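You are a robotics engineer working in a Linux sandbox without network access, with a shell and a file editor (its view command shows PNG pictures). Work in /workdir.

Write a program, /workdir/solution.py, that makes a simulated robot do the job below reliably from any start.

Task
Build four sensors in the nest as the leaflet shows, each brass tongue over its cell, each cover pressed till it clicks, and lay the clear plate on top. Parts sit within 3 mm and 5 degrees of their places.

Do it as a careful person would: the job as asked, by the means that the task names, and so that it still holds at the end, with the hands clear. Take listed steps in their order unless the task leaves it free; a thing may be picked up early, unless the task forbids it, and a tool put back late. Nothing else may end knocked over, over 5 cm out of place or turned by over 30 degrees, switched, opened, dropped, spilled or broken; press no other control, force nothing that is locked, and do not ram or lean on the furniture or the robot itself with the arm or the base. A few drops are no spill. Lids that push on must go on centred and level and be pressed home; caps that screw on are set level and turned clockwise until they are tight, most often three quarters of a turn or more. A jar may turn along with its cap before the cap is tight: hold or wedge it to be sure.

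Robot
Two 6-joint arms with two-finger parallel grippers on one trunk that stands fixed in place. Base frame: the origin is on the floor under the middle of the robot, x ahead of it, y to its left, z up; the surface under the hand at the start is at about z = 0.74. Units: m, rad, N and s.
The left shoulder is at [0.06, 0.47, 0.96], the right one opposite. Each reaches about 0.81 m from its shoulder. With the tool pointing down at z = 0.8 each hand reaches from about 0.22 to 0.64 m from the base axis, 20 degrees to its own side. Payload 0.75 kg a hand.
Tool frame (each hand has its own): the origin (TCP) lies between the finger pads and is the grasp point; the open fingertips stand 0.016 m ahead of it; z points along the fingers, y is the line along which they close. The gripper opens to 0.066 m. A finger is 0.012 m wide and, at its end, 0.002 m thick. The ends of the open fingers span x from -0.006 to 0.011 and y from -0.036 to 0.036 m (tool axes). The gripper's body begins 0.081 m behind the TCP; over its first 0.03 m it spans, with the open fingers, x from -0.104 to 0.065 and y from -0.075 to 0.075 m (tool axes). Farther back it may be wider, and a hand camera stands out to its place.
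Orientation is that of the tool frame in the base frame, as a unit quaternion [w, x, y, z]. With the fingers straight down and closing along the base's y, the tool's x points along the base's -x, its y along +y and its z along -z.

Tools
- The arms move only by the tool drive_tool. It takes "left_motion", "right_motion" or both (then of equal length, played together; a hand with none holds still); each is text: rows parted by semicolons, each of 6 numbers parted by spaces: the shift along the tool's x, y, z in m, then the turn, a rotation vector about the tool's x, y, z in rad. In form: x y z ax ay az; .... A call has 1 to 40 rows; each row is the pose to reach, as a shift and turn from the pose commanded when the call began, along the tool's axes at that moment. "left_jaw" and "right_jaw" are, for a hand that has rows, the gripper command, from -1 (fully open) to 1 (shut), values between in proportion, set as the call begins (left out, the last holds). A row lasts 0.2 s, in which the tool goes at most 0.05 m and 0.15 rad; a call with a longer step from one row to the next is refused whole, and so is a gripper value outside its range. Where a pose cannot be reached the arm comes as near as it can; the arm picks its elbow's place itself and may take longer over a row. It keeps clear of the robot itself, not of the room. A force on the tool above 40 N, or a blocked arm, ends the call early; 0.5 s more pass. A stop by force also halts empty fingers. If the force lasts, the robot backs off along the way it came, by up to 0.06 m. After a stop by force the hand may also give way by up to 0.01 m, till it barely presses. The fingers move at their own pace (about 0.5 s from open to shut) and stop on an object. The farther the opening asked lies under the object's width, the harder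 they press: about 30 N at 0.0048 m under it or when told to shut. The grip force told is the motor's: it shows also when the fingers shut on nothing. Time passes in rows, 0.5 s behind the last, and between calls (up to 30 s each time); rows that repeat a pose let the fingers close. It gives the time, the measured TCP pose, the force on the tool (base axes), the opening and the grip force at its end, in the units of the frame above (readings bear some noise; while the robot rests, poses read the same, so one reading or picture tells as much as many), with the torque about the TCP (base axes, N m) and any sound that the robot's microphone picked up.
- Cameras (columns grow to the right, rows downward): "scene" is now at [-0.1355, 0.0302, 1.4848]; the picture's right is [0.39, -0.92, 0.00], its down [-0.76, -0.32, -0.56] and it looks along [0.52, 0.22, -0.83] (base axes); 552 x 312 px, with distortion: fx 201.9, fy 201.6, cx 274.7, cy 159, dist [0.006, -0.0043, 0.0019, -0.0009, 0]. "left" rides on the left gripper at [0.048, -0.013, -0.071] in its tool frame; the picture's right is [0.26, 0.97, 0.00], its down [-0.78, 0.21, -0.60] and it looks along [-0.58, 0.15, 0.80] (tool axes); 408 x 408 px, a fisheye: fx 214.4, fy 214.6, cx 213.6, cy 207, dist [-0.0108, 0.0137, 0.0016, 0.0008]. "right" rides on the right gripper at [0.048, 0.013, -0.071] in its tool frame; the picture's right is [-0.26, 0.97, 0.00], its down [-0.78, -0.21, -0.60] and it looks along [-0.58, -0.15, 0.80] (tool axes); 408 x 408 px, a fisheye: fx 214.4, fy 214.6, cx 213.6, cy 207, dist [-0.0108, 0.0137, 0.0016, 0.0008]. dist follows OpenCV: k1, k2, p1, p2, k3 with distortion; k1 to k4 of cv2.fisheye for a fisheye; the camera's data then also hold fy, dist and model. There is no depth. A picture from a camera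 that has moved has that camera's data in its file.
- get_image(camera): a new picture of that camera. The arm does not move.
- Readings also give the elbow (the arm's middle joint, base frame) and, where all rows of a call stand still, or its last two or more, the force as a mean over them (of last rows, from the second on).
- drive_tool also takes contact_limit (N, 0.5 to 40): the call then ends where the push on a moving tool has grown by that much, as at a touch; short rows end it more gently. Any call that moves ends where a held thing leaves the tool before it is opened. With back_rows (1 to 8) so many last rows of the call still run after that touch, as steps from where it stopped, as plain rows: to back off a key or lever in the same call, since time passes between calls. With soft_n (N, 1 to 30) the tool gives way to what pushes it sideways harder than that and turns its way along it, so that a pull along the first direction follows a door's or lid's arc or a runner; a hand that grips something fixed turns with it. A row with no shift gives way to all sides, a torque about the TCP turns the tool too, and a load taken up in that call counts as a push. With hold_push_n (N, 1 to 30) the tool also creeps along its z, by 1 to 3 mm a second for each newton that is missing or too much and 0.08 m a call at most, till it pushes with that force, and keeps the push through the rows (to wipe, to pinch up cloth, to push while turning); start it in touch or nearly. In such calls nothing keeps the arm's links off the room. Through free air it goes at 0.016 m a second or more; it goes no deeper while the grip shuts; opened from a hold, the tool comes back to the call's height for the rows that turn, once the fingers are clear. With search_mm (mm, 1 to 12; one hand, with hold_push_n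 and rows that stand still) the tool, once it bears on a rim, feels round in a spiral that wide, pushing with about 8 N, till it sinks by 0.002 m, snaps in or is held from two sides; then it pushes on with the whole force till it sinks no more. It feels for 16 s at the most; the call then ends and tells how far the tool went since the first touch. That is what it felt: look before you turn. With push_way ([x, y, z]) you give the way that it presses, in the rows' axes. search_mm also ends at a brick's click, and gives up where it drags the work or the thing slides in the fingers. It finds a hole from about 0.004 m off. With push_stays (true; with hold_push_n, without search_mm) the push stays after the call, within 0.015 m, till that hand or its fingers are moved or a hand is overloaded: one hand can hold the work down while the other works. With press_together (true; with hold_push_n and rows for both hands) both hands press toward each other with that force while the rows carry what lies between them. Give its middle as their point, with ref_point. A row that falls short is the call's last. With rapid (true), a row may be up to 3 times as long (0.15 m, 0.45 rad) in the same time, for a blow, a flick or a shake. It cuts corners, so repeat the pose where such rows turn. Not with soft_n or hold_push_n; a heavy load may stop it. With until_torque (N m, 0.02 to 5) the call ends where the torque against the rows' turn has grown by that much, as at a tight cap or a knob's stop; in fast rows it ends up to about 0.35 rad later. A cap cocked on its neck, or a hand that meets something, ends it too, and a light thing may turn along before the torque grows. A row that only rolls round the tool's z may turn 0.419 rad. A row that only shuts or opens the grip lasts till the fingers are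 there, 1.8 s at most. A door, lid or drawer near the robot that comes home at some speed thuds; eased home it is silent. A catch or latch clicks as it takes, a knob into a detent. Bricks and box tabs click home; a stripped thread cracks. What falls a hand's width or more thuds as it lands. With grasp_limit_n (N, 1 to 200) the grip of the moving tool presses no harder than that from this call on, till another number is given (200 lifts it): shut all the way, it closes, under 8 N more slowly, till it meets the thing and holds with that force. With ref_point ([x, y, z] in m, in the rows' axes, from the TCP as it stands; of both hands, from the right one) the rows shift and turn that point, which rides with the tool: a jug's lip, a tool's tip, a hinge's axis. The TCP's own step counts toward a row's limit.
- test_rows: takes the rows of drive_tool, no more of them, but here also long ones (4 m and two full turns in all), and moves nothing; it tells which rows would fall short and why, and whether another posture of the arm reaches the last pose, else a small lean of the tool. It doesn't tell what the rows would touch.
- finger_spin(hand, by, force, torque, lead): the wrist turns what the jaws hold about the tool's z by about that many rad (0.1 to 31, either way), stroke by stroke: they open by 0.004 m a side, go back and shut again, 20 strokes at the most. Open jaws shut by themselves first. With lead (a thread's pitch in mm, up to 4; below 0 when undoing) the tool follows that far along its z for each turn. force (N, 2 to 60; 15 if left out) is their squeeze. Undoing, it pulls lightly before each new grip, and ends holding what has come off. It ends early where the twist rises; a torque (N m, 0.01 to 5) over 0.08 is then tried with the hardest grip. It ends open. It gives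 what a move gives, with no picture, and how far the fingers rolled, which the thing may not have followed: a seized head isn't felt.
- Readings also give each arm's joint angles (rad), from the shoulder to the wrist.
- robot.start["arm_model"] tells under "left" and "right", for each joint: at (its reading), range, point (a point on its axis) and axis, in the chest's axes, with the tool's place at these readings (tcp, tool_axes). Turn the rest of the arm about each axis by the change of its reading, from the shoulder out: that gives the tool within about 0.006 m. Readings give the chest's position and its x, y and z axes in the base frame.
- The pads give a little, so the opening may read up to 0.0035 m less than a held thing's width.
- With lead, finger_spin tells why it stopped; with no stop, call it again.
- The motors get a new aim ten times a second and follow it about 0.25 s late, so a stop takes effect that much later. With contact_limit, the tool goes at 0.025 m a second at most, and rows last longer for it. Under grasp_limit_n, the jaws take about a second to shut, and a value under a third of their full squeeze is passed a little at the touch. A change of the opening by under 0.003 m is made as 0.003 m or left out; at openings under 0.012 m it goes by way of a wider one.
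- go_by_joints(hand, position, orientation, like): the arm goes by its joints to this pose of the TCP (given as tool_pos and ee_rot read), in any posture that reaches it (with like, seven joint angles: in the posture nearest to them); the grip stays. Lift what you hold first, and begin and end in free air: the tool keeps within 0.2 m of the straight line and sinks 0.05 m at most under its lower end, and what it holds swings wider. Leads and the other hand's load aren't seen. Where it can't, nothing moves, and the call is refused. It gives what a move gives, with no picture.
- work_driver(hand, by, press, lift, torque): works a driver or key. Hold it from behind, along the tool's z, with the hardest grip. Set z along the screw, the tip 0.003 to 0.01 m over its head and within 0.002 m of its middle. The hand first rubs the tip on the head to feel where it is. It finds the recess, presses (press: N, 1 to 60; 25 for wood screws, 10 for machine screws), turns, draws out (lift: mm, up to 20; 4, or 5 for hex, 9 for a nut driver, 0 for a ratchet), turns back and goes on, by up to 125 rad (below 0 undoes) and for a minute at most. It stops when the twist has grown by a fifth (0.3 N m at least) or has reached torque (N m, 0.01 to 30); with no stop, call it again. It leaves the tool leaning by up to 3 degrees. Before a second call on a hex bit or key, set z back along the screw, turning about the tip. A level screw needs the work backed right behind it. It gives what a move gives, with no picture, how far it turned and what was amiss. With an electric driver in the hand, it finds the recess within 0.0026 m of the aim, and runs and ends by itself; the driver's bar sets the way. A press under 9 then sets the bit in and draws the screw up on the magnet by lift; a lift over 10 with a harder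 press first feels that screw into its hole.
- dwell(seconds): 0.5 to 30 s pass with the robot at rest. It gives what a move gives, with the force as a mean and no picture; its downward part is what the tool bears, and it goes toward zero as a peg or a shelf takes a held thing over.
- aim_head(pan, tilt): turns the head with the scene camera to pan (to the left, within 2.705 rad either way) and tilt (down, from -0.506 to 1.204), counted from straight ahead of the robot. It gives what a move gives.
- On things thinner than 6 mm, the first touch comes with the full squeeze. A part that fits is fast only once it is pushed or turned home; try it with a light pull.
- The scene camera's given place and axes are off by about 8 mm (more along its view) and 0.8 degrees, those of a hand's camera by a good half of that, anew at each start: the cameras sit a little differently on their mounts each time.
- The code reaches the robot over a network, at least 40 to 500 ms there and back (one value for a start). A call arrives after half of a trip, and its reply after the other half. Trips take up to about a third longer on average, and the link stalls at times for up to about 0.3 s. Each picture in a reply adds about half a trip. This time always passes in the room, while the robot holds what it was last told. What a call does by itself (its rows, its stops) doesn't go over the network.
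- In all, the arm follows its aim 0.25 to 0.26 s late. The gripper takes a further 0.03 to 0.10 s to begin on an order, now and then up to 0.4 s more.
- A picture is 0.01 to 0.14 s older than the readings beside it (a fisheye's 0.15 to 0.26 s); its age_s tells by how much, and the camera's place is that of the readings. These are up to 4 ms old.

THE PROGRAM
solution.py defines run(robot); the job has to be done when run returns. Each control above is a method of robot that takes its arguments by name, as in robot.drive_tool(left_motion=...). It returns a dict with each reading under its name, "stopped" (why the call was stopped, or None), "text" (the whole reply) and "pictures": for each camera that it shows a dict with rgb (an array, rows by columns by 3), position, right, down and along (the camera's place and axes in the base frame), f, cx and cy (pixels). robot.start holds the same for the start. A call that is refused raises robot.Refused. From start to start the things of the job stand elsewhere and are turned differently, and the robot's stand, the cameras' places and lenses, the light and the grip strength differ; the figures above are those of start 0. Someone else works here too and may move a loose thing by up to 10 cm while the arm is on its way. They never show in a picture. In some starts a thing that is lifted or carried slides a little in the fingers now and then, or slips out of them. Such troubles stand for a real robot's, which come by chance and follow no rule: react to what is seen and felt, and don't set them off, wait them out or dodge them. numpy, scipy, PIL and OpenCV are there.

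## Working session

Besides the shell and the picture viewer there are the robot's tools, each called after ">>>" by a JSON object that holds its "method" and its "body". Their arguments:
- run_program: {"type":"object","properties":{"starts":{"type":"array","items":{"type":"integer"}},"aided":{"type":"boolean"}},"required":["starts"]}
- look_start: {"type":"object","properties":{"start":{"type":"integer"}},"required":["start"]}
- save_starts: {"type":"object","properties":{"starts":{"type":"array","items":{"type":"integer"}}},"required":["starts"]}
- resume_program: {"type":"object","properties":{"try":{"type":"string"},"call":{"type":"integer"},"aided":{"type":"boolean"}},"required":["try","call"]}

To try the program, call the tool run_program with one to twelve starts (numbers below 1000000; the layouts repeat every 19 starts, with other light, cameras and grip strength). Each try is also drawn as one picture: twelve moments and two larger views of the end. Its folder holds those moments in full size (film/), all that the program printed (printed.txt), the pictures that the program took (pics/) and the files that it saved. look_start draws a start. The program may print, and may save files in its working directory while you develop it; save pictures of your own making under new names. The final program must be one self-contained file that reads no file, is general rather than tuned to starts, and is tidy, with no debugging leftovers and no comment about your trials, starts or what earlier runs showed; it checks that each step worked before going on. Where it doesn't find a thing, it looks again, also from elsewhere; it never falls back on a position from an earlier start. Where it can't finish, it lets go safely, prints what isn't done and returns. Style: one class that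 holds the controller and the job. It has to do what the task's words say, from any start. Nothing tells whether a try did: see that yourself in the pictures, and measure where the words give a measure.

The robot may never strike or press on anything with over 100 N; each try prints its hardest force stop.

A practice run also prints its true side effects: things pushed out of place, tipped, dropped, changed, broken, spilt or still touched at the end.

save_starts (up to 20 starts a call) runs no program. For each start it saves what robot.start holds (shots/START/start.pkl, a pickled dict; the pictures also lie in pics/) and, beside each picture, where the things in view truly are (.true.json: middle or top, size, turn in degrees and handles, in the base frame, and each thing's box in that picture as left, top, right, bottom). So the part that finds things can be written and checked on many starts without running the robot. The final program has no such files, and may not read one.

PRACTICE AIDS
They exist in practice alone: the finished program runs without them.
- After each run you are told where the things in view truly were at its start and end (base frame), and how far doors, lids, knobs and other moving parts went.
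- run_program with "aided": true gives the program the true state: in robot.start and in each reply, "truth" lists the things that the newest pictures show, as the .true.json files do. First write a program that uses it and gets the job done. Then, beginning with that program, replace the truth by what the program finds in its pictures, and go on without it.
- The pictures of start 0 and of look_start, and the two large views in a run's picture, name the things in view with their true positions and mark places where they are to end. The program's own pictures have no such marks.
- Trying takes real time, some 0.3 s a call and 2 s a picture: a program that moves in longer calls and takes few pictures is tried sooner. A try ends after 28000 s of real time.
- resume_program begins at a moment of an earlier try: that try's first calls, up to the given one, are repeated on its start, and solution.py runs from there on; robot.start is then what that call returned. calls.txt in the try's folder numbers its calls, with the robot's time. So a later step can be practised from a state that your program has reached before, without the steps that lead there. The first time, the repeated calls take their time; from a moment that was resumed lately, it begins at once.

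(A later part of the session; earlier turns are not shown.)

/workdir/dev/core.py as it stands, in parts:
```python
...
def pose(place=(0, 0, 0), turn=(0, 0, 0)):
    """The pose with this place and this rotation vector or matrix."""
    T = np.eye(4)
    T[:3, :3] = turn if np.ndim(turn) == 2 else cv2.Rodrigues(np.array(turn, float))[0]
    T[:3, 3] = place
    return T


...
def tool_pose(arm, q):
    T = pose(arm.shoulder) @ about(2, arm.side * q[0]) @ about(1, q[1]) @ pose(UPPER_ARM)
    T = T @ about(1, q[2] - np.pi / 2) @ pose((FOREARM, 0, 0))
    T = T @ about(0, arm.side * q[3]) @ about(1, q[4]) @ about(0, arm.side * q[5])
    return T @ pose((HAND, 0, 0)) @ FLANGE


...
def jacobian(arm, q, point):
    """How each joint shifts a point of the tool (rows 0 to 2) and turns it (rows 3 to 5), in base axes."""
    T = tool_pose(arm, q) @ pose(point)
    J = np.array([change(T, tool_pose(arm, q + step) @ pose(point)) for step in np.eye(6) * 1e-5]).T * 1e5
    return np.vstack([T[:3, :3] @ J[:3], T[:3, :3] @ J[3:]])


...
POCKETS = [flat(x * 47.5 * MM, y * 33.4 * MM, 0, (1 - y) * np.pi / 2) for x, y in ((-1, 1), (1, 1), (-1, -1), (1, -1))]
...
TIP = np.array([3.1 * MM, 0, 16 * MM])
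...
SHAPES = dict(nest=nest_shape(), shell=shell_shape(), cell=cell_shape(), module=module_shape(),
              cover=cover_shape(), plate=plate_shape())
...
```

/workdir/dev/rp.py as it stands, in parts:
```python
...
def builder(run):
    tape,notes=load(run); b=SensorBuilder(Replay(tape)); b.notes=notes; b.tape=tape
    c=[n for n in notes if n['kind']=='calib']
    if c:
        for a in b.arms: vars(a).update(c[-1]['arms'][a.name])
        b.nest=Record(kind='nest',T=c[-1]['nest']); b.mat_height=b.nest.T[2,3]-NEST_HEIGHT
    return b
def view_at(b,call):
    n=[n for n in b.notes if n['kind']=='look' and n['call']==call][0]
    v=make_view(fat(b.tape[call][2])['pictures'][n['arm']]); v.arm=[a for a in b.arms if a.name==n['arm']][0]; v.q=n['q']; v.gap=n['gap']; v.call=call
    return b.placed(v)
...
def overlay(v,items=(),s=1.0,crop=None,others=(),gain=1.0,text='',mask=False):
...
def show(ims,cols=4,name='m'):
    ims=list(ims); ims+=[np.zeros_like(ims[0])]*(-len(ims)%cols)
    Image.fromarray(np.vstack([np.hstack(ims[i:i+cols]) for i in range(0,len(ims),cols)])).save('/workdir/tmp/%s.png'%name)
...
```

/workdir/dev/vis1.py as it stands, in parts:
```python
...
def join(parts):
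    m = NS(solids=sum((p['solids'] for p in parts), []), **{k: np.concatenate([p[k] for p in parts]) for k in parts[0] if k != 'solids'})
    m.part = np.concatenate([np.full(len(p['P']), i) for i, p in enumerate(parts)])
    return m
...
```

```bash
cd /workdir; cat runs/009_start0/log.txt
```

```text
  54 PLAN shell 2 left  lean -4 cost 0.3 [345.4 401.1 751.4] slope 0
  57 relocate shell True [-0.1  0.5  0.7  0.0 -6.5  2.1]
  59 relocate shell True [-0.0  0.0  0.3  0.6 -2.0 -0.2]
  60 settle True n=1 [-0.4 -0.6  2.9]
  62 settle True n=1 [ 0.6 -0.1  0.8]
  65 held shell 0.43 352 [-0.2 -0.2  0.2  0.3 -0.4 -3.1] sd [0.0 0.0 0.1 4.5 2.7 1.4] gap 32.8
  69 held shell 0.42 352 [ 0.0  0.0 -0.0 -0.4  9.0 -2.1] sd [0.0 0.0 0.1 5.0 3.3 1.4] gap 32.8
  69 nest [ 0.2 -0.2  0.4  5.0 -1.0 -3.4]
  71 held shell 0.44 352 [-0.0 -0.0 -0.1 -2.3 -3.4  0.1] sd [0.0 0.0 0.1 4.8 2.8 1.4] gap 32.8
  71 nest [ 0.1 -0.4  0.0 -0.7 -2.2 -0.1]
  83 settle False n=12 [ 0.7 -1.0  0.3  0.6 -1.0 -0.0]
  85 held shell 0.39 351 [-0.0 -0.0  0.0 -0.5 -7.5  0.6] sd [0.0 0.0 0.1 4.9 2.9 1.5] gap 32.8
  85 nest [ 0.2  0.3 -0.7  2.1  1.8  0.7]
  85 DOWN? False [-0.4  0.2  4.7 -0.4  0.2  5.0]
  87 held shell 0.40 352 [ 0.0  0.0  0.1 -0.8  1.0  1.2] sd [0.0 0.0 0.1 5.0 3.0 1.6] gap 32.8
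  87 nest [ 0.2 -0.1  0.9 -0.2 -1.6  0.7]
  99 settle False n=12 [-0.3  0.1 -0.9 -0.2  0.1 -0.5]
 101 held shell 0.37 352 [-0.0  0.0  0.1  0.2  4.7 -0.9] sd [0.0 0.0 0.1 5.3 3.4 1.6] gap 32.8
 101 nest [-0.1 -0.1 -0.5 -0.8  1.8 -0.3]
 101 DOWN? False [0.6 0.8 2.6 0.6 0.8 2.3]
 103 held shell 0.41 352 [ 0.0 -0.0 -0.1 -1.6 -6.3  1.2] sd [0.0 0.0 0.1 4.9 2.9 1.5] gap 32.8
 103 nest [ 0.2  0.3  0.3 -0.1 -1.0  0.2]
 114 settle True n=11 [ 0.0  0.2  0.7 -0.1  0.2  0.4]
 116 held shell 0.38 351 [-0.0  0.0  0.1  1.4 -1.7 -1.5] sd [0.0 0.0 0.1 5.2 3.2 1.6] gap 32.8
 116 nest [-0.5 -0.1 -0.0  0.3  0.8 -0.6]
 116 DOWN? False [0.1 0.5 2.3 0.1 0.5 2.3]
 118 held shell 0.43 351 [ 0.1  0.1  0.1  0.4 -5.2  3.7] sd [0.0 0.0 0.1 4.7 2.9 1.5] gap 32.8
 118 nest [ 0.4  0.1 -0.0 -1.3 -1.5 -1.4]
 130 settle False n=12 [-1.0  0.8 -0.6 -1.0  0.8 -0.3]
 132 held shell 0.38 351 [-0.1 -0.0  0.1  1.6  5.4 -3.9] sd [0.0 0.0 0.1 5.2 3.3 1.6] gap 32.8
 132 nest [-0.3  0.1 -0.0  2.8  0.4 -0.1]
 132 DOWN? False [0.5 0.8 2.6 0.5 0.5 2.1]
 134 held shell 0.42 351 [ 0.0 -0.0 -0.2 -1.7 -8.5  1.3] sd [0.0 0.0 0.1 4.8 2.8 1.4] gap 32.8
 134 nest [ 0.2 -0.2 -0.1 -1.5  1.4  2.2]
 135 settle True n=1 [ 0.3  0.1  0.9 -0.0  0.1  0.7]
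 137 held shell 0.40 351 [ 0.0  0.0  0.2  3.3  0.4 -1.4] sd [0.0 0.0 0.1 5.1 3.2 1.5] gap 32.8
 137 nest [ 0.1 -0.3  0.0  0.8 -0.6 -0.5]
 137 DOWN? False [ 0.4 -0.1  2.6  0.4  0.1  2.3]
 139 held shell 0.42 351 [ 0.1  0.1  0.0 -1.7 -8.7  4.2] sd [0.0 0.0 0.1 4.7 2.9 1.6] gap 32.8
 139 nest [ 0.3  0.3  0.3 -0.3 -1.8 -1.1]
 147 settle True n=8 [-0.0  0.4  0.6 -0.2  0.4  0.7]
 149 held shell 0.40 351 [-0.1 -0.1 -0.1  0.7 -2.9 -2.5] sd [0.0 0.0 0.1 4.8 2.9 1.5] gap 32.8
 149 nest [-0.6 -0.1 -0.4 -0.9  0.9  0.1]
 149 DOWN? False [-0.6 -0.1  4.7 -0.6  0.0  4.7]
 154 nest [ 0.3  0.3  0.2 -5.6  1.1  0.7]
 154 shell 2 0.40 248 [-1.0  0.3  0.1 -0.1  0.1 10.3]
 154 SEATED shell 2 0.42 [-0.4  0.6  1.9  3.1  1.0 13.9]
 154 PLAN shell 0 left  lean -9 cost 0.4 [478.5 381.8 750.9] slope 0
 158 relocate shell True [  0.0   1.2   1.5  -9.9 -10.9   0.8]
 160 relocate shell True [-0.3  0.0  0.1 -0.2 -1.0 -0.4]
 162 settle True n=2 [ 0.4 -0.2  0.5]
 163 settle True n=0 [-0.9  0.7 -0.4]
 166 held shell 0.44 347 [-0.3 -0.2  0.2 -4.6  3.4 -7.5] sd [0.0 0.0 0.1 5.0 2.9 1.3] gap 32.8
 170 held shell 0.48 347 [-0.1  0.0 -0.1 -1.9 -4.9  3.7] sd [0.0 0.0 0.1 4.7 2.8 1.4] gap 32.8
 170 nest [-1.4 -2.0  0.2  8.3 -3.3  5.6]
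 172 held shell 0.47 347 [ 0.0  0.0  0.1  0.6 -0.8  0.7] sd [0.0 0.0 0.1 5.0 3.1 1.4] gap 32.8
 172 nest [-0.1 -0.4  0.3 -2.9  0.2 -4.8]
 175 settle True n=3 [-0.0  0.3  0.2  0.2  0.3  0.4]
 177 held shell 0.42 347 [-0.1 -0.0  0.1  1.2 14.2 -2.4] sd [0.0 0.0 0.1 5.4 3.8 1.4] gap 32.8
 177 nest [-0.4  0.6  0.2  1.6 -5.6 -0.1]
 177 DOWN? False [0.5 0.3 2.3 0.5 0.1 1.1]
 179 held shell 0.49 347 [  0.0  -0.0  -0.1  -0.9 -12.6  -0.2] sd [0.0 0.0 0.1 5.0 3.2 1.4] gap 32.8
 179 nest [ 0.4 -0.8 -0.4  1.9  5.3 -1.0]
 180 settle True n=1 [-0.4 -0.1  0.9 -0.3 -0.1  0.4]
 182 held shell 0.43 348 [0.0 0.0 0.3 2.2 4.9 0.4] sd [0.0 0.0 0.1 5.4 4.1 1.4] gap 32.8
 182 nest [-0.2  0.7  0.6  0.3 -7.1  1.7]
 182 DOWN? False [ 1.0 -0.1  2.2  1.0 -0.1  1.0]
 184 held shell 0.49 347 [  0.0  -0.0  -0.1  -0.4 -13.4  -0.6] sd [0.0 0.0 0.1 4.9 2.9 1.4] gap 32.8
 184 nest [ 0.1  0.0  0.5 -1.2 -1.6 -0.7]
 196 settle False n=12 [ 0.1 -0.7  0.3  0.2 -0.7  0.0]
 198 held shell 0.45 347 [-0.1 -0.0 -0.0 -0.1 12.3  0.4] sd [0.0 0.0 0.1 5.3 3.6 1.4] gap 32.8
 198 nest [-0.1 -0.3  0.1 -0.3  1.2 -1.9]
 198 DOWN? False [-0.2 -0.3  2.2 -0.2 -0.2  0.9]
 200 held shell 0.50 347 [  0.2   0.1   0.1   3.1 -16.2   3.6] sd [0.0 0.0 0.1 4.7 2.7 1.4] gap 32.8
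 200 nest [ 0.4 -0.1 -0.5  0.1  0.7 -0.6]
 208 settle True n=8 [-0.1 -0.4  0.8  0.0 -0.4  0.8]
 210 held shell 0.44 347 [-0.1 -0.0 -0.1 -0.1 16.1 -3.6] sd [0.0 0.0 0.1 5.3 3.5 1.4] gap 32.8
 210 nest [-0.5  0.4  0.0  0.2 -1.5  2.5]
 210 DOWN? False [ 0.2  0.4  2.2  0.2 -0.3  1.2]
 212 held shell 0.49 347 [  0.1   0.0   0.0   0.0 -11.5   1.4] sd [0.0 0.0 0.1 4.9 3.1 1.4] gap 32.8
 212 nest [ 0.2 -0.0  0.2 -0.1  0.6  0.4]
 217 settle True n=5 [-0.2 -0.0  0.2 -0.1 -0.0  0.1]
 219 held shell 0.46 347 [-0.1 -0.0 -0.1 -0.2 11.5 -1.4] sd [0.0 0.0 0.1 5.3 3.4 1.4] gap 32.8
 219 nest [ 0.0 -0.3 -0.2 -0.1 -0.5 -0.8]
 219 DOWN? False [-0.2 -0.1  2.1 -0.2 -0.3  1.3]
 221 held shell 0.49 348 [  0.2   0.1   0.2   2.6 -13.2   2.6] sd [0.0 0.0 0.1 5.0 2.9 1.4] gap 32.8
 221 nest [0.1 0.3 0.1 1.3 1.0 1.0]
 233 settle False n=12 [-0.6 -0.9 -0.4 -0.4 -0.9 -0.1]
 235 held shell 0.45 348 [-0.0  0.0  0.1  4.5  6.4 -1.4] sd [0.0 0.0 0.1 5.3 3.8 1.5] gap 32.8
 235 nest [-0.2  0.0 -0.2 -1.3  0.6 -1.4]
 235 DOWN? False [ 1.0  0.2  2.3  1.0 -0.1  2.5]
 240 nest [ 0.4 -0.3 -0.9 -0.0  8.8 -0.8]
 240 shell 0 0.38 262 [ 0.2  0.1  0.1 -0.1  0.1  9.6]
 240 SEATED shell 0 0.43 [ 0.4  0.2  1.6 -6.8  5.8 13.1]
 240 PLAN shell 3 left  lean -9 cost 0.6 [334.2 235.8 751.8] slope 0
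 244 relocate shell True [ 0.5  0.0  1.2 -2.0  5.4 -1.4]
 246 relocate shell True [ 0.0 -0.2  0.1  0.5  3.6 -0.2]
 247 settle True n=1 [ 0.8 -0.6  1.9]
 249 settle True n=1 [-0.4  0.9  0.1]
 252 held shell 0.46 340 [-0.9 -0.5  0.3  2.3 -9.3 28.8] sd [0.0 0.1 0.1 5.0 3.9 1.8] gap 33.1
 256 held shell 0.33 340 [ 0.0 -0.0 -0.3  6.3 -2.2 -2.2] sd [0.0 0.0 0.1 5.4 4.3 1.9] gap 33.1
 256 nest [-0.7  2.0  0.1 -4.3  0.6  4.0]
 258 held shell 0.34 340 [-0.1  0.1 -0.2  2.2  2.3 -0.7] sd [0.0 0.0 0.1 5.4 4.2 1.9] gap 33.1
 258 nest [-0.1 -0.2 -0.1 -0.6  1.4  0.0]
 268 settle True n=10 [0.3 0.0 0.6 0.3 0.0 0.7]
 270 held shell 0.31 341 [0.1 0.1 0.3 0.9 6.9 0.4] sd [0.0 0.1 0.1 5.9 4.8 2.1] gap 33.1
 270 nest [ 0.1  0.4 -0.2 -0.8 -2.8 -0.6]
 270 DOWN? False [-1.5 -0.9  6.9 -1.5 -0.6  6.0]
 272 held shell 0.33 340 [-0.0 -0.0  0.0  0.2 -2.4 -2.6] sd [0.0 0.1 0.1 5.7 4.5 2.0] gap 33.1
 272 nest [ 0.6 -0.0  1.0  0.3 -0.4 -1.6]
 278 settle True n=6 [ 0.1  0.3  0.1  0.0  0.3 -0.1]
 280 held shell 0.28 340 [ 0.0  0.1 -0.2  2.0 -3.7 -1.1] sd [0.0 0.1 0.1 5.9 4.9 2.0] gap 33.1
 280 nest [-0.5 -0.3 -0.9 -1.2  1.1  1.6]
 280 DOWN? False [-0.0  0.8  1.9 -0.0  0.7  2.2]
 282 held shell 0.34 340 [-0.0 -0.0 -0.1  2.5  1.2  0.1] sd [0.0 0.0 0.1 5.4 4.1 1.8] gap 33.1
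 282 nest [ 0.4  0.1  0.5  1.5  0.3 -1.6]
 285 settle True n=3 [ 0.1 -0.2  0.0  0.1 -0.2 -0.1]
 287 held shell 0.29 340 [ 0.0  0.1  0.1  1.1 -2.2 -0.8] sd [0.0 0.1 0.1 6.0 5.0 2.0] gap 33.1
 287 nest [-0.5  0.1 -0.4 -1.3  1.2 -0.4]
 287 DOWN? False [-0.1  0.9  2.0 -0.1  0.8  2.1]
 289 held shell 0.33 340 [-0.0 -0.0 -0.1  1.4 -0.3 -0.4] sd [0.0 0.0 0.1 5.6 4.2 1.9] gap 33.1
 289 nest [ 0.2 -0.3  0.2  1.2 -2.1  1.2]
 298 settle True n=9 [-0.4 -0.1  0.1 -0.4 -0.1  0.9]
 300 held shell 0.30 341 [ 0.1  0.1  1.0 -5.3  5.6  2.7] sd [0.0 0.1 0.1 6.0 4.7 2.1] gap 33.1
 300 nest [-0.1 -0.1 -0.7 -1.4  1.3 -0.0]
 300 DOWN? False [-1.1 -0.7  6.9 -1.1 -0.4  6.8]
 302 held shell 0.34 340 [-0.1 -0.1 -0.7  1.3  7.9 -1.6] sd [0.0 0.0 0.1 5.5 4.2 1.9] gap 33.1
 302 nest [ 0.2  0.1  0.8  1.9 -1.1 -0.6]
 311 settle True n=9 [ 0.3  0.1  0.3  0.2  0.1 -0.1]
 313 held shell 0.31 340 [ 0.0  0.1 -0.1  0.7 -5.0 -3.4] sd [0.0 0.1 0.1 5.9 4.5 2.0] gap 33.1
 313 nest [-0.3  0.2 -0.4 -1.8  1.5 -1.0]
 313 DOWN? False [0.1 1.0 2.0 0.1 0.7 2.0]
 315 held shell 0.33 340 [-0.0 -0.0 -0.1  0.6 -0.9 -1.4] sd [0.0 0.0 0.1 5.5 4.1 1.8] gap 33.1
 315 nest [ 0.3 -0.2  0.4 -0.4 -0.2  0.3]
 323 settle True n=8 [ 0.1  0.3 -0.6  0.1  0.3 -0.3]
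 325 held shell 0.29 339 [-0.0  0.1  0.2  1.1  4.3 -2.2] sd [0.0 0.1 0.1 6.0 4.7 2.0] gap 32.8
 325 nest [-0.4  0.0  0.1  2.4  0.6 -0.1]
 325 DOWN? False [-0.0  1.0  1.9 -0.0  0.5  2.1]
 330 nest [ 0.6  0.2 -0.5 -0.3 -2.3  0.8]
 330 shell 3 0.27 241 [ 0.7  0.7  0.0  0.0  0.0 -1.4]
 330 SEATED shell 3 0.31 [  0.5   0.5   1.7 -28.6  10.1  -1.7]
 330 PLAN shell 1 left  lean -24 cost 0.8 [440.5 236.8 751.6] slope 0
 334 relocate shell True [-0.3 -1.7  1.1 -1.3  6.4  1.4]
 336 relocate shell True [-0.1 -0.1 -0.0 -5.6 -4.6  0.4]
 338 settle True n=2 [-0.8  0.3  0.2]
 339 settle True n=0 [-0.8 -0.3 -0.4]
```

View /workdir/runs/009_start0/film.png

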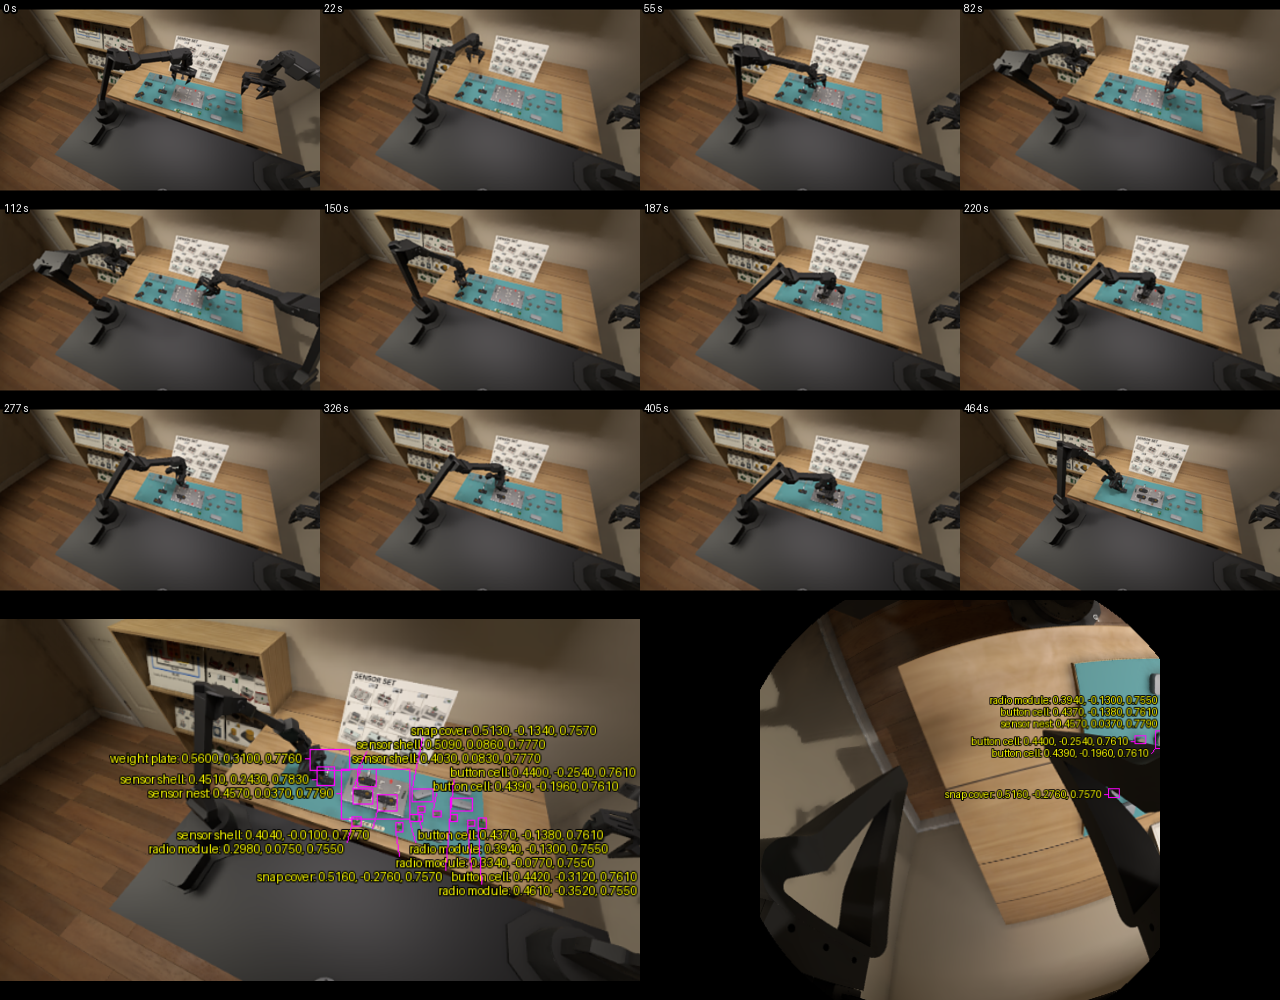

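```bash
cd /workdir/dev; cat > v1.py <<'EOF'
from rp import *
b=builder('009_start0')
for k in range(336,len(b.tape)):
    n,kw,r=b.tape[k]; print(k,n,r.get('left_finger_gap'),r.get('left_gripper_force'),r.get('left_ft_force'),r.get('stopped'))
print(b.tape[-1][2]['text'][:1500]); print([k for k in b.tape[-1][2]])
def ov(call,s=2.2,r=95,gain=1.5,bare=False):
    v=view_at(b,call); fits=[n for n in b.notes if n['kind']=='fit' and n['view']==call]
    c=[f for f in fits if f['what']!='nest'][0]['T'][:3,3]
    return overlay(v,[] if bare else [(SHAPES[f['what']],f['T']) for f in fits],s,(c,r),gain=gain,text=str(call))
show([ov(c,bare=x) for x in (True,False) for c in (69,137,154)],3)
EOF
python3 v1.py
```

```text
336 get_image None None None None
337 drive_tool 0.0439 0.1 [-0.5, 0.5, 4.2] None
338 drive_tool 0.0439 0.1 [-2.5, 0.7, 3.7] None
339 drive_tool 0.0439 0.0 [-7.0, 1.9, 3.4] None
340 drive_tool 0.0374 29.8 [-8.0, 1.7, 3.0] None
341 drive_tool 0.0374 30.1 [1.8, -0.2, -5.4] None
clock: 464.2
left_tool_pos: [0.4372, 0.2683, 0.7937]
left_ee_rot: [0.178, 0.725, -0.646, 0.162]
left_ft_force: [1.8, -0.2, -5.4]
left_wrist_torque: [0.0, -0.07, 0.01]
left_finger_gap: 0.0374
left_gripper_force: 30.1
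left_joint angles: [0.279, 0.494, 0.0, 1.93, 0.75, 0.719, 1.388]
left_elbow: [0.2471, 0.4158, 1.196]
right_tool_pos: [0.3283, -0.5217, 0.9521]
right_ee_rot: [0.002, 0.005, 1.0, -0.001]
right_ft_force: [0.2, -0.3, 0.3]
right_wrist_torque: [0.0, -0.03, -0.01]
right_finger_gap: 0.0659
right_gripper_force: 0.0
right_joint angles: [-0.19, -0.211, 0.0, 2.173, 0.0, 1.178, -0.182]
right_elbow: [0.0551, -0.4689, 1.2661]
left joints allow a turn about the tool's z of: [4.363, -1.571]
chest position: [-0.0002, -0.0001, 0.96]
chest axes: [[1.0, 0.0, 0.0], [0.0, 1.0, 0.0], [0.0, 0.0, 1.0]]
head pan, tilt: [0.4, 0.976]
['stopped', 'text', 'clock', 'left_tool_pos', 'left_ee_rot', 'left_ft_force', 'left_wrist_torque', 'left_finger_gap', 'left_gripper_force', 'left_joint angles', 'left_elbow', 'right_tool_pos', 'right_ee_rot', 'right_ft_force', 'right_wrist_torque', 'right_finger_gap', 'right_gripper_force', 'right_joint angles', 'right_elbow', "left joints allow a turn about the tool's z of", 'chest position', 'chest axes', 'head pan, tilt', 'truth', 'pictures']
```

View /workdir/tmp/m.png

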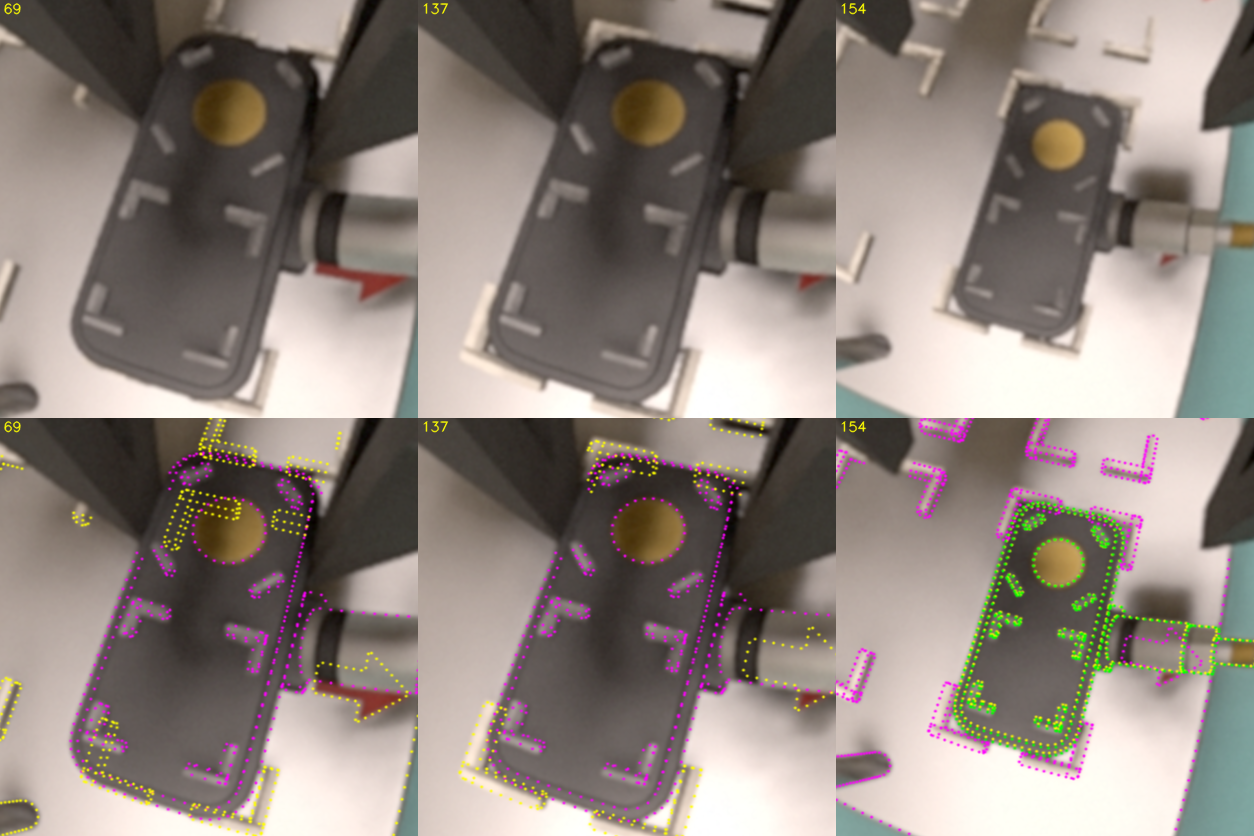

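```bash
cd /workdir/dev; cat > v2.py <<'EOF'
from rp import *
b=builder('009_start0')
def ov(call,s=3,r=105,gain=1,bare=False,pk=1):
    v=view_at(b,call); fits=[n for n in b.notes if n['kind']=='fit' and n['view']==call and n['what']=='nest']
    c=(fits[0]['T']@POCKETS[pk])[:3,3]
    return overlay(v,[] if bare else [(SHAPES[f['what']],f['T']) for f in fits],s,(c,r),gain=gain,text=str(call))
show([ov(154,bare=x,pk=0) for x in (True,False)]+[ov(240,bare=x,pk=1) for x in (True,False)],2)
t=b.tape[0][2]['truth']; t=t['things'] if isinstance(t,dict) else t
for x in t[:4]: print(x)
t=b.tape[-1][2]['truth']; t=t['things'] if isinstance(t,dict) else t
for x in t[:2]: print(x)
EOF
python3 v2.py
```

```text
{'name': 'sensor nest', 'centre': [0.457, 0.038, 0.779], 'size': [0.24, 0.17, 0.056], 'yaw': -88.0, 'tilt': 0, 'foot_top_z': [0.751, 0.807]}
{'name': 'sensor shell', 'centre': [0.347, 0.238, 0.763], 'size': [0.072, 0.075, 0.024], 'yaw': -92.0, 'tilt': 0, 'foot_top_z': [0.751, 0.775]}
{'name': 'button cell', 'centre': [0.437, -0.138, 0.761], 'size': [0.024, 0.024, 0.005], 'yaw': -88.0, 'tilt': 0, 'foot_top_z': [0.759, 0.764]}
{'name': 'radio module', 'centre': [0.394, -0.13, 0.755], 'size': [0.041, 0.023, 0.008], 'yaw': 93.0, 'tilt': 0, 'foot_top_z': [0.751, 0.759]}
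{'name': 'sensor nest', 'centre': [0.457, 0.037, 0.779], 'size': [0.24, 0.17, 0.056], 'yaw': -89.0, 'tilt': 0, 'foot_top_z': [0.751, 0.807]}
{'name': 'sensor shell', 'centre': [0.404, -0.01, 0.777], 'size': [0.072, 0.075, 0.024], 'yaw': 91.0, 'tilt': 0, 'foot_top_z': [0.765, 0.789]}
```

View /workdir/tmp/m.png

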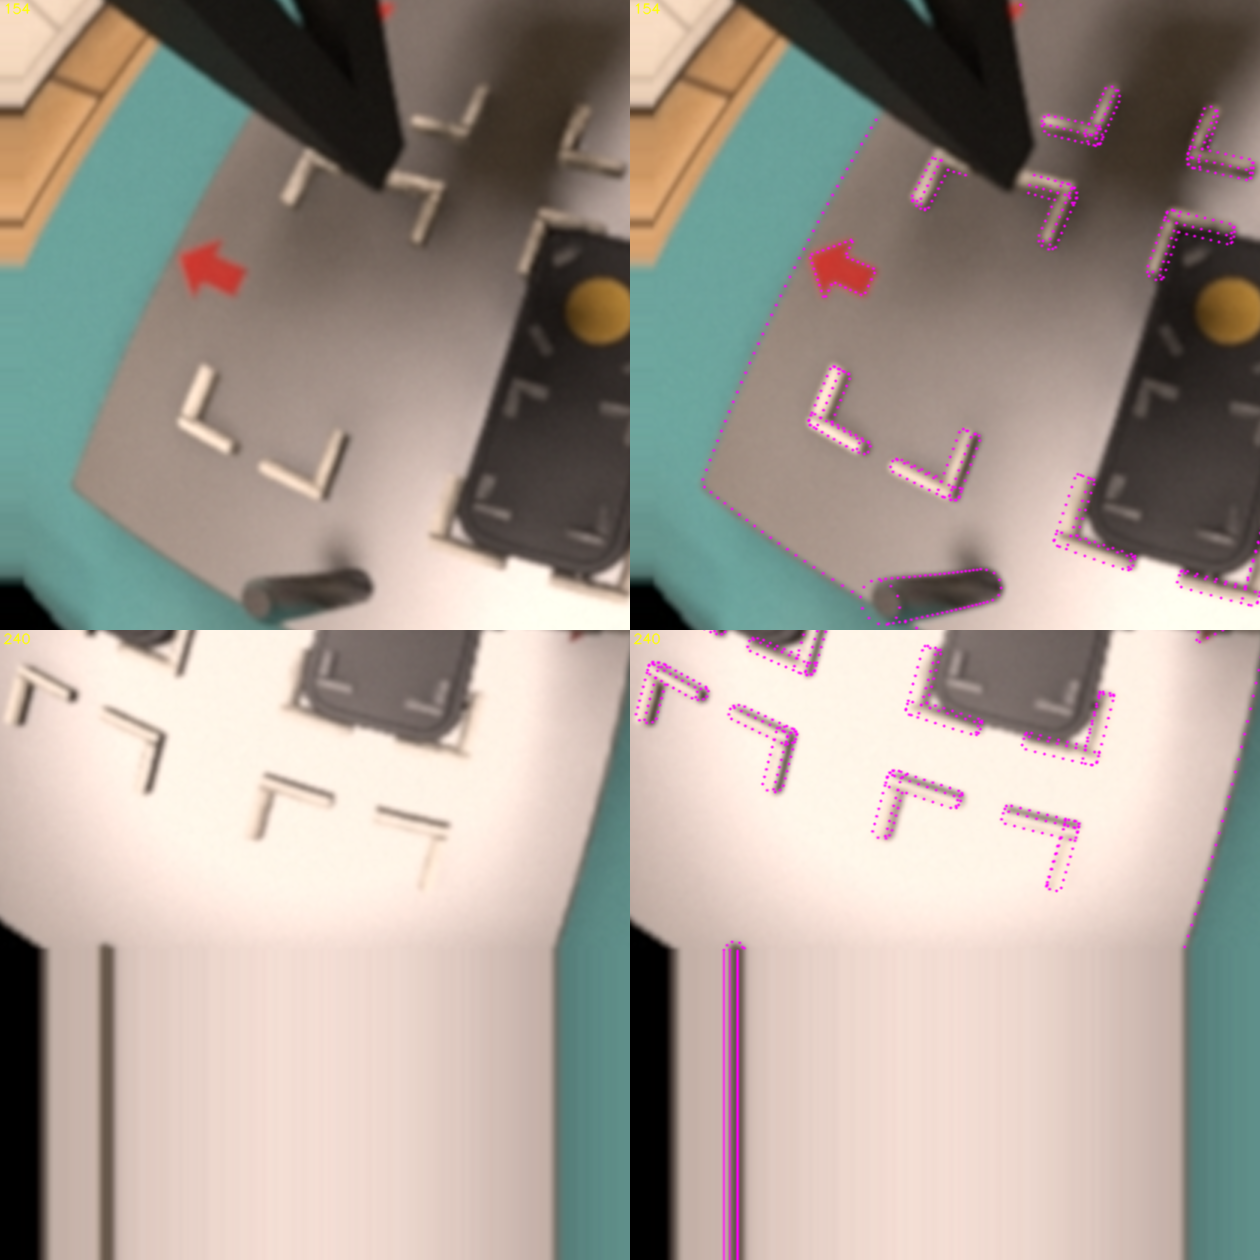

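```bash
cd /workdir/dev; cat > v3.py <<'EOF'
from rp import *
b=builder('009_start0')
np.set_printoptions(precision=1,suppress=True,linewidth=220,floatmode='fixed',sign=' ')
M=[n for n in b.notes if n['kind']=='move' and 69<=n['call']<=131]
arm=b.arms[0]
prev=None
for n in M:
    r=b.tape[n['call']][2]
    e=(tool_pose(arm,n['q'])@pose(TIP))[:3,3]-(tool_pose(arm,n['goal'])@pose(TIP))[:3,3]
    f=lambda v:' '.join('%5.1f'%x for x in v)
    print(n['call'],n['n'],'want',f((n['goal']-n['q0'])*1e3),'| got',f((n['q']-n['q0'])*1e3),'| cmd-q',f((n['cmd']-n['q'])*1e3),'| e',f(e*1e3),'F',f(r['left_ft_force']))
print(M[-1]['q'].round(3)*100)
print(jacobian(arm,M[-1]['q'],TIP)*1e3)
EOF
python3 v3.py
```

```text
70 2 want   2.9  19.5   8.7  -9.3 -24.1  12.1 | got   0.5  11.6  21.7  -7.6 -34.9  13.5 | cmd-q   6.1  -3.4 -12.7  -3.6   5.9   5.5 | e   0.5   0.8   0.7 F   1.9  -1.4   3.1
72 1 want   0.8   4.5   0.5   3.7  -4.7  -2.8 | got   0.4   5.9   0.2   2.3  -2.1  -1.6 | cmd-q   3.0  -8.4 -11.8   2.7  -1.5  -5.2 | e  -0.1   0.9  -0.6 F  -4.7   4.5   2.2
73 1 want   0.5   0.1  -0.1   1.2  -3.2  -1.7 | got   0.6  -0.3   1.1  -0.3  -2.9  -3.6 | cmd-q   2.1 -21.6 -15.2   2.8  -0.7  -1.8 | e  -0.0   0.4  -0.1 F  -4.6   4.4  -1.3
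74 1 want   0.1  -0.1  -0.1   1.0  -1.3   1.2 | got  -0.9   0.2  -0.7   4.1   2.2  -2.0 | cmd-q   2.5 -23.6 -14.2  -1.3  -3.4   7.6 | e  -0.5   0.5  -0.0 F  -4.2   4.8  -1.3
75 1 want   0.0  -0.1  -0.1  -0.4  -2.9   1.5 | got   0.6   0.8   3.4  -0.4 -12.2   0.6 | cmd-q   1.2 -24.5 -17.9  -1.2   6.9   7.7 | e   0.2  -0.8  -1.6 F   6.1  -7.6  -2.2
76 1 want  -0.1  -2.0  -0.3  -1.2   5.7   1.6 | got   0.3  -5.2   0.9   0.4   6.2   5.9 | cmd-q   0.8 -34.8 -18.4  -3.6   6.1   3.5 | e  -0.4  -0.4   1.4 F   7.9  -8.9  -5.7
77 1 want  -0.3   1.5   0.0  -1.9  -0.9  -2.5 | got   1.0  -0.0  -0.8  -4.4  -0.9  -3.4 | cmd-q  -0.8  -8.8 -15.7  -1.0   3.4  -2.8 | e   0.2  -0.6   1.1 F  -6.5   6.5   1.9
78 1 want  -0.4   1.9   0.1   0.2   0.8   0.9 | got  -0.5   5.0  -3.4  -1.3   6.5   4.2 | cmd-q  -0.3  -9.6 -12.3   1.4  -0.5   0.9 | e  -0.2   0.8  -0.7 F -10.1  10.8   2.3
79 1 want   0.2  -0.5  -0.2   1.0  -2.7  -1.9 | got   0.4   0.9  -2.4   3.9   1.2  -4.9 | cmd-q   0.8 -27.5 -12.6  -1.4  -4.8  -1.8 | e  -0.8  -0.1  -0.1 F  -0.4   0.3  -3.1
80 1 want  -0.6  -0.2  -0.1  -1.5  -1.6   0.9 | got  -0.3  -1.1   1.1  -2.1   0.1   0.3 | cmd-q  -1.2 -24.1 -14.5  -2.0  -4.4   4.6 | e  -0.4   0.4   0.2 F  -6.9   7.4  -2.4
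81 1 want  -0.2   0.2  -0.1   0.2  -2.7   0.9 | got   0.1   1.4  -3.9  -0.1  -1.6   2.9 | cmd-q  -0.5 -22.9 -10.1  -0.3  -5.1   2.4 | e   0.4  -0.6   0.3 F  -1.5   1.6  -0.4
82 1 want  -0.2   0.6   0.1   0.0   2.4  -1.1 | got   0.7  -1.1   2.1  -2.1  -2.8   1.3 | cmd-q  -1.3 -17.2 -13.2   1.5   4.6  -4.2 | e   0.5  -0.7   0.4 F   3.5  -3.7  -0.4
83 1 want  -0.3   0.7   0.1   0.4   3.3  -1.3 | got  -0.7  -0.4   1.3   1.8  -3.1  -1.2 | cmd-q  -0.7 -16.3 -13.6  -0.6   8.6  -3.6 | e   0.7  -1.0   0.1 F   4.1  -3.4   0.7
84 4 want   0.0  14.3   3.6  -0.3 -17.9   1.1 | got   1.1   3.3   4.5  -1.8  -5.7   1.6 | cmd-q  -1.3   4.0  -7.2   0.9 -10.7   2.0 | e  -0.7   0.4   6.0 F -11.0  11.4  10.3
86 2 want  -0.0  -8.2  -2.5   0.2  10.6  -0.7 | got  -0.3   0.2 -14.3   0.5  22.0  -0.4 | cmd-q   0.0 -45.4  -8.5  -0.5  -5.9  -2.5 | e  -0.2   0.4  -1.3 F   0.7  -0.6  -5.4
88 1 want  -0.5   1.5   0.4   1.1  -3.8  -2.3 | got  -0.1  -0.6   0.2  -0.7  -7.6  -2.8 | cmd-q  -1.6 -13.7  -5.3   2.4  -1.0  -5.1 | e   0.9  -0.9   1.1 F  -3.4   3.3   1.1
89 1 want  -0.5   1.8   0.5   2.0   3.5  -0.3 | got   0.1   1.9  -0.4   2.6   6.3  -0.6 | cmd-q  -1.9 -12.0  -4.2   1.9  -1.5  -0.8 | e  -0.6  -0.0   0.2 F  -4.6   4.4   2.0
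90 1 want  -0.8   0.5   0.2   0.0  -2.5  -0.3 | got  -0.6   2.1  -2.9   2.0   0.6  -1.1 | cmd-q  -2.4 -23.2  -2.2  -1.7  -7.3  -0.0 | e  -0.4  -0.3  -0.0 F   0.6  -2.0  -0.1
91 1 want  -0.7   0.0   0.2  -0.5  -0.5  -0.1 | got   0.2  -0.8   1.7  -0.1  -2.9   0.2 | cmd-q  -3.1 -25.7  -5.1  -1.7  -1.9  -0.3 | e  -0.3  -0.6  -0.0 F  -0.8   0.9  -1.4
92 1 want  -0.8  -0.1   0.2  -0.6   0.8  -0.1 | got  -0.1  -0.5   0.6  -0.0  -0.1  -0.1 | cmd-q  -3.5 -26.3  -5.0  -2.3  -0.8  -0.0 | e  -0.3  -0.5   0.1 F   4.4  -6.0  -0.5
93 1 want  -0.7   0.0   0.2  -0.5   0.4  -0.0 | got  -0.1   0.5  -0.6  -0.2   0.1  -2.9 | cmd-q  -3.8 -26.0  -4.0  -2.2  -1.4   2.9 | e  -0.2  -0.5  -0.0 F   1.7  -3.2  -0.1
94 1 want  -0.8  -0.1   0.2  -0.0   0.8   1.9 | got  -0.3   1.4  -3.1   0.3   7.6  -0.4 | cmd-q  -3.9 -28.3  -1.0  -2.0  -7.8   8.7 | e  -0.7   0.4   0.2 F  -4.4   4.2   0.2
95 1 want  -0.6   0.0   0.2   0.2  -3.8   1.8 | got   0.1  -0.6   1.8  -1.9  -7.1   9.1 | cmd-q  -4.3 -26.2  -4.1   0.6  -4.2   0.3 | e   0.2  -0.3  -0.1 F   0.4  -0.7  -0.5
96 1 want  -0.2  -0.2   0.2   0.5   1.3  -3.9 | got  -0.1   0.2  -0.1  -0.1   3.9  -5.7 | cmd-q  -3.2 -28.3  -3.0   0.5  -5.0  -4.3 | e  -0.3   0.4  -0.1 F  -1.0   1.1  -0.9
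97 1 want  -0.3  -0.3   0.2   1.1  -2.3  -0.1 | got  -0.3  -0.6   0.6   1.9   0.0  -2.2 | cmd-q  -3.3 -28.8  -3.7  -0.0  -9.4   1.9 | e  -0.5   0.3   0.1 F  -5.2   4.5  -0.7
98 1 want  -0.5  -0.1   0.2   0.4  -2.8   1.0 | got  -0.8  -3.1   8.5   1.4 -15.6   0.1 | cmd-q  -3.3 -24.4 -11.9  -1.4   4.5   4.5 | e   0.4  -0.6  -0.8 F  10.4 -13.0   0.0
99 1 want  -0.2  -1.1  -0.0   0.2   4.5   0.7 | got   0.8  -0.6   0.8  -1.7   3.9   1.3 | cmd-q  -3.8 -34.0  -9.7   0.8   3.3   2.7 | e  -0.2   0.1  -0.5 F   5.8  -6.8  -2.4
100 4 want  -0.0  13.1   3.2  -0.3 -16.3   1.0 | got  -0.1   0.8  13.8   0.0 -16.6   2.7 | cmd-q  -3.0   2.0 -12.7  -0.8  -0.7   2.1 | e  -0.6   0.6   3.9 F -10.1   9.8   7.5
102 2 want  -0.0 -11.9  -3.4   0.2  15.2  -0.9 | got  -0.1 -17.7  -2.2   1.3   9.8  -1.8 | cmd-q  -3.0 -34.2 -17.5  -1.1   8.4  -0.2 | e   1.1  -1.5   2.8 F   6.5  -8.6  -5.0
104 1 want  -1.0   7.2   0.8   0.5  -4.2  -1.3 | got  -1.8   9.9   2.4   2.6  -0.3  -3.9 | cmd-q  -4.0  -9.7  -8.9  -2.3  -1.9   1.1 | e  -1.1   1.4  -1.9 F  -9.3   8.9   3.2
105 1 want  -0.0  -1.1  -0.4   0.1  -6.9   0.6 | got   0.4  -1.4   2.5  -2.2  -4.9   1.0 | cmd-q  -2.9 -31.5 -15.1   0.6  -2.3   4.4 | e  -0.6   1.1  -0.6 F   0.0   0.1  -3.3
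106 1 want   0.1  -1.0  -0.4   1.0  -4.4   0.6 | got   0.0   2.4  -5.8   1.8  -2.7   2.3 | cmd-q  -2.4 -34.0  -8.3  -0.3  -3.1   2.6 | e   0.4  -0.6  -0.4 F   6.3  -6.6  -2.1
107 1 want  -0.1  -0.5  -0.2  -0.2   3.6  -1.4 | got  -0.2  -2.0   3.5  -0.1  -3.5  -0.2 | cmd-q  -2.8 -27.2 -13.7  -1.2   8.8  -2.7 | e   0.4  -0.5  -0.2 F   6.8  -8.8  -1.6
108 1 want   0.0  -0.4  -0.2   0.1   3.8  -1.2 | got  -0.2   0.8  -1.9   0.6  11.1  -0.3 | cmd-q  -2.4 -28.1 -10.4  -1.4  -1.8  -2.7 | e  -0.8   1.0  -0.1 F  -3.5   2.4  -1.7
109 1 want   0.0  -0.2  -0.2   0.1  -5.3  -1.4 | got  -0.3  -0.2  -0.7  -0.6  -9.1  -0.1 | cmd-q  -2.1 -26.8 -10.9  -0.5   1.4  -3.8 | e   0.9  -0.5   0.0 F   2.8  -3.9  -2.2
110 1 want   0.2   0.2  -0.1   0.9   4.3  -1.2 | got  -0.3   0.1  -0.5   0.3   6.4  -0.4 | cmd-q  -1.3 -23.5 -10.1   0.6   1.5  -3.8 | e   0.1   0.5   0.2 F   1.2  -1.9  -1.6
111 1 want   0.4   0.3  -0.1   1.1  -1.5  -1.2 | got   0.3   0.1   0.1   1.6  -6.4  -1.7 | cmd-q  -1.2 -22.7 -10.6   0.0   3.9  -2.9 | e   0.6  -0.8  -0.0 F   6.9  -8.2  -1.7
112 1 want  -0.0   0.2  -0.1  -0.1   4.7  -0.2 | got  -0.2  -1.0   2.7  -0.0  -1.7  -0.2 | cmd-q  -1.8 -22.5 -13.1  -1.0  11.5  -0.4 | e   0.5  -0.5  -0.2 F   8.2  -9.5  -2.0
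113 1 want   0.1  -0.1  -0.2   0.1   3.8  -0.0 | got  -0.5  -1.1   3.1   0.3   2.0   0.8 | cmd-q  -1.0 -24.3 -15.5  -0.9  10.3  -0.9 | e  -0.1   0.6  -0.4 F   4.7  -5.4  -2.3
114 1 want   0.4  -0.6  -0.3   0.4  -1.1  -0.8 | got   0.4   0.1  -3.7   0.0   3.6   0.4 | cmd-q  -0.6 -28.7 -11.2  -0.2   1.6  -3.8 | e   0.0   0.2   0.6 F   2.8  -4.0  -2.4
115 4 want   0.0  15.1   3.8  -0.3 -18.8   1.0 | got   0.1   9.3   1.0   0.3  -6.2  -0.1 | cmd-q  -1.5  -3.3  -1.6  -1.6 -10.0   2.6 | e  -0.5   0.5   4.1 F  -0.6  -0.6   7.3
117 2 want   0.0 -11.9  -3.5   0.2  15.3  -0.8 | got   0.0  -5.1 -12.5   0.4  27.5  -2.6 | cmd-q  -1.5 -45.9  -9.5  -0.7  -5.8  -1.5 | e  -0.7   0.8  -1.1 F  -0.7   0.2  -5.7
119 1 want  -0.4   2.4   0.4   0.3 -11.9  -3.2 | got   0.8  -2.5   6.6  -1.4 -24.1  -6.0 | cmd-q  -3.6  -8.1 -11.3   1.1   8.1  -2.4 | e   0.8  -1.5   0.9 F  -1.6   0.9   2.0
120 1 want  -0.8   1.8   0.4   0.6   5.6   1.8 | got  -0.6   2.4  -3.7   2.6  11.2   0.2 | cmd-q  -4.1 -12.5  -4.6  -1.3   0.9   7.6 | e  -0.5  -0.3   0.8 F  -2.0   1.6   3.0
121 1 want  -0.8   1.4   0.3  -0.5  -2.0   0.9 | got  -0.1  -0.2   0.7  -0.0  -0.5  -0.1 | cmd-q  -4.7 -13.7  -7.0  -1.9  -2.1   5.5 | e  -0.5  -0.2   0.8 F  -2.4   2.5   1.0
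122 1 want  -0.8   1.2   0.3  -0.3  -2.2   0.9 | got  -0.4   0.2  -0.0   0.2   3.9  -0.4 | cmd-q  -4.6 -14.4  -6.6  -2.1  -7.5   6.5 | e  -0.9   0.6   0.8 F -10.7  10.8   1.9
123 1 want  -0.6   1.1   0.2   0.0  -5.9   1.0 | got  -0.2   3.0  -4.0   0.1   3.0  -0.2 | cmd-q  -4.5 -17.8  -2.8  -1.5 -13.6   7.2 | e  -0.8   0.6   0.2 F  -8.8   8.9   1.9
124 1 want  -0.5   0.4   0.2   0.2  -5.3   1.0 | got   0.6  -1.5   2.3  -2.5 -10.7   1.2 | cmd-q  -5.1 -19.9  -6.8   1.4  -4.1   6.4 | e   0.6  -0.7   0.5 F  -1.1  -1.4   0.9
125 1 want  -0.4   0.7   0.3   1.1   3.0   0.9 | got  -0.5  -0.9   2.6   2.0  -3.9   1.8 | cmd-q  -4.5 -16.9  -7.9   0.1   4.5   5.6 | e   0.5  -0.9   0.1 F   2.5  -2.3  -0.3
126 1 want  -0.4   0.3   0.2   0.1   4.3  -0.7 | got   0.0   1.5  -2.1   0.5   8.6  -0.0 | cmd-q  -4.8 -21.9  -4.9  -0.8  -2.9   1.2 | e  -0.5   0.1   0.0 F  -1.9   1.5   0.4
127 1 want  -0.4  -0.0   0.2  -0.3  -2.2  -0.8 | got  -0.3  -2.2   3.9   1.8  -7.8   2.0 | cmd-q  -4.9 -21.6  -9.9  -3.2   0.7  -1.7 | e  -0.1  -0.7   0.1 F  -0.9  -0.6   0.6
128 1 want  -0.5   0.1   0.1  -1.3   1.9  -2.5 | got  -0.4   1.1   4.2  -2.1  -3.2  -2.7 | cmd-q  -5.0 -23.0 -12.3  -2.5   7.1  -3.1 | e  -0.2   0.3  -1.7 F   7.7  -9.4  -0.8
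129 1 want   0.1  -2.4  -0.3   0.3   0.9  -0.3 | got   0.0  -5.3  -0.7  -0.2   2.0   0.2 | cmd-q  -3.9 -35.2 -11.4  -0.6   2.8   0.7 | e   0.4  -0.3   1.8 F  11.4 -12.6  -5.5
130 1 want  -0.1   1.8   0.3   1.0   0.0  -0.5 | got  -0.2   1.2   4.3   2.4   0.3  -0.9 | cmd-q  -4.2  -7.6 -13.7  -1.6   2.1   0.6 | e  -1.0   0.8  -0.8 F  -9.9  10.3   2.3
131 4 want  -0.0  13.5   3.3  -0.2 -16.7   0.9 | got  -0.6   1.2  12.4  -0.3 -19.6  -0.8 | cmd-q  -3.3   5.8 -15.0  -2.0   2.9   5.5 | e   0.3   0.2   4.2 F  -0.6  -0.9   8.8
[ 86.0  96.1  94.7  -5.0 128.7 -69.6]
[[ -408.4  -124.7  -204.9  -159.9  -138.2    -3.1]
 [ -367.6   145.0   238.2  -132.2   165.1     0.0]
 [   -0.0  -549.4  -269.3   -11.6    13.9    -0.0]
 [   -0.0   758.1   758.1  -615.4   767.8    -1.6]
 [    0.0   652.2   652.2   715.3   638.9   -71.1]
 [-1000.0    -0.0    -0.0   331.0    46.8   997.5]]
```

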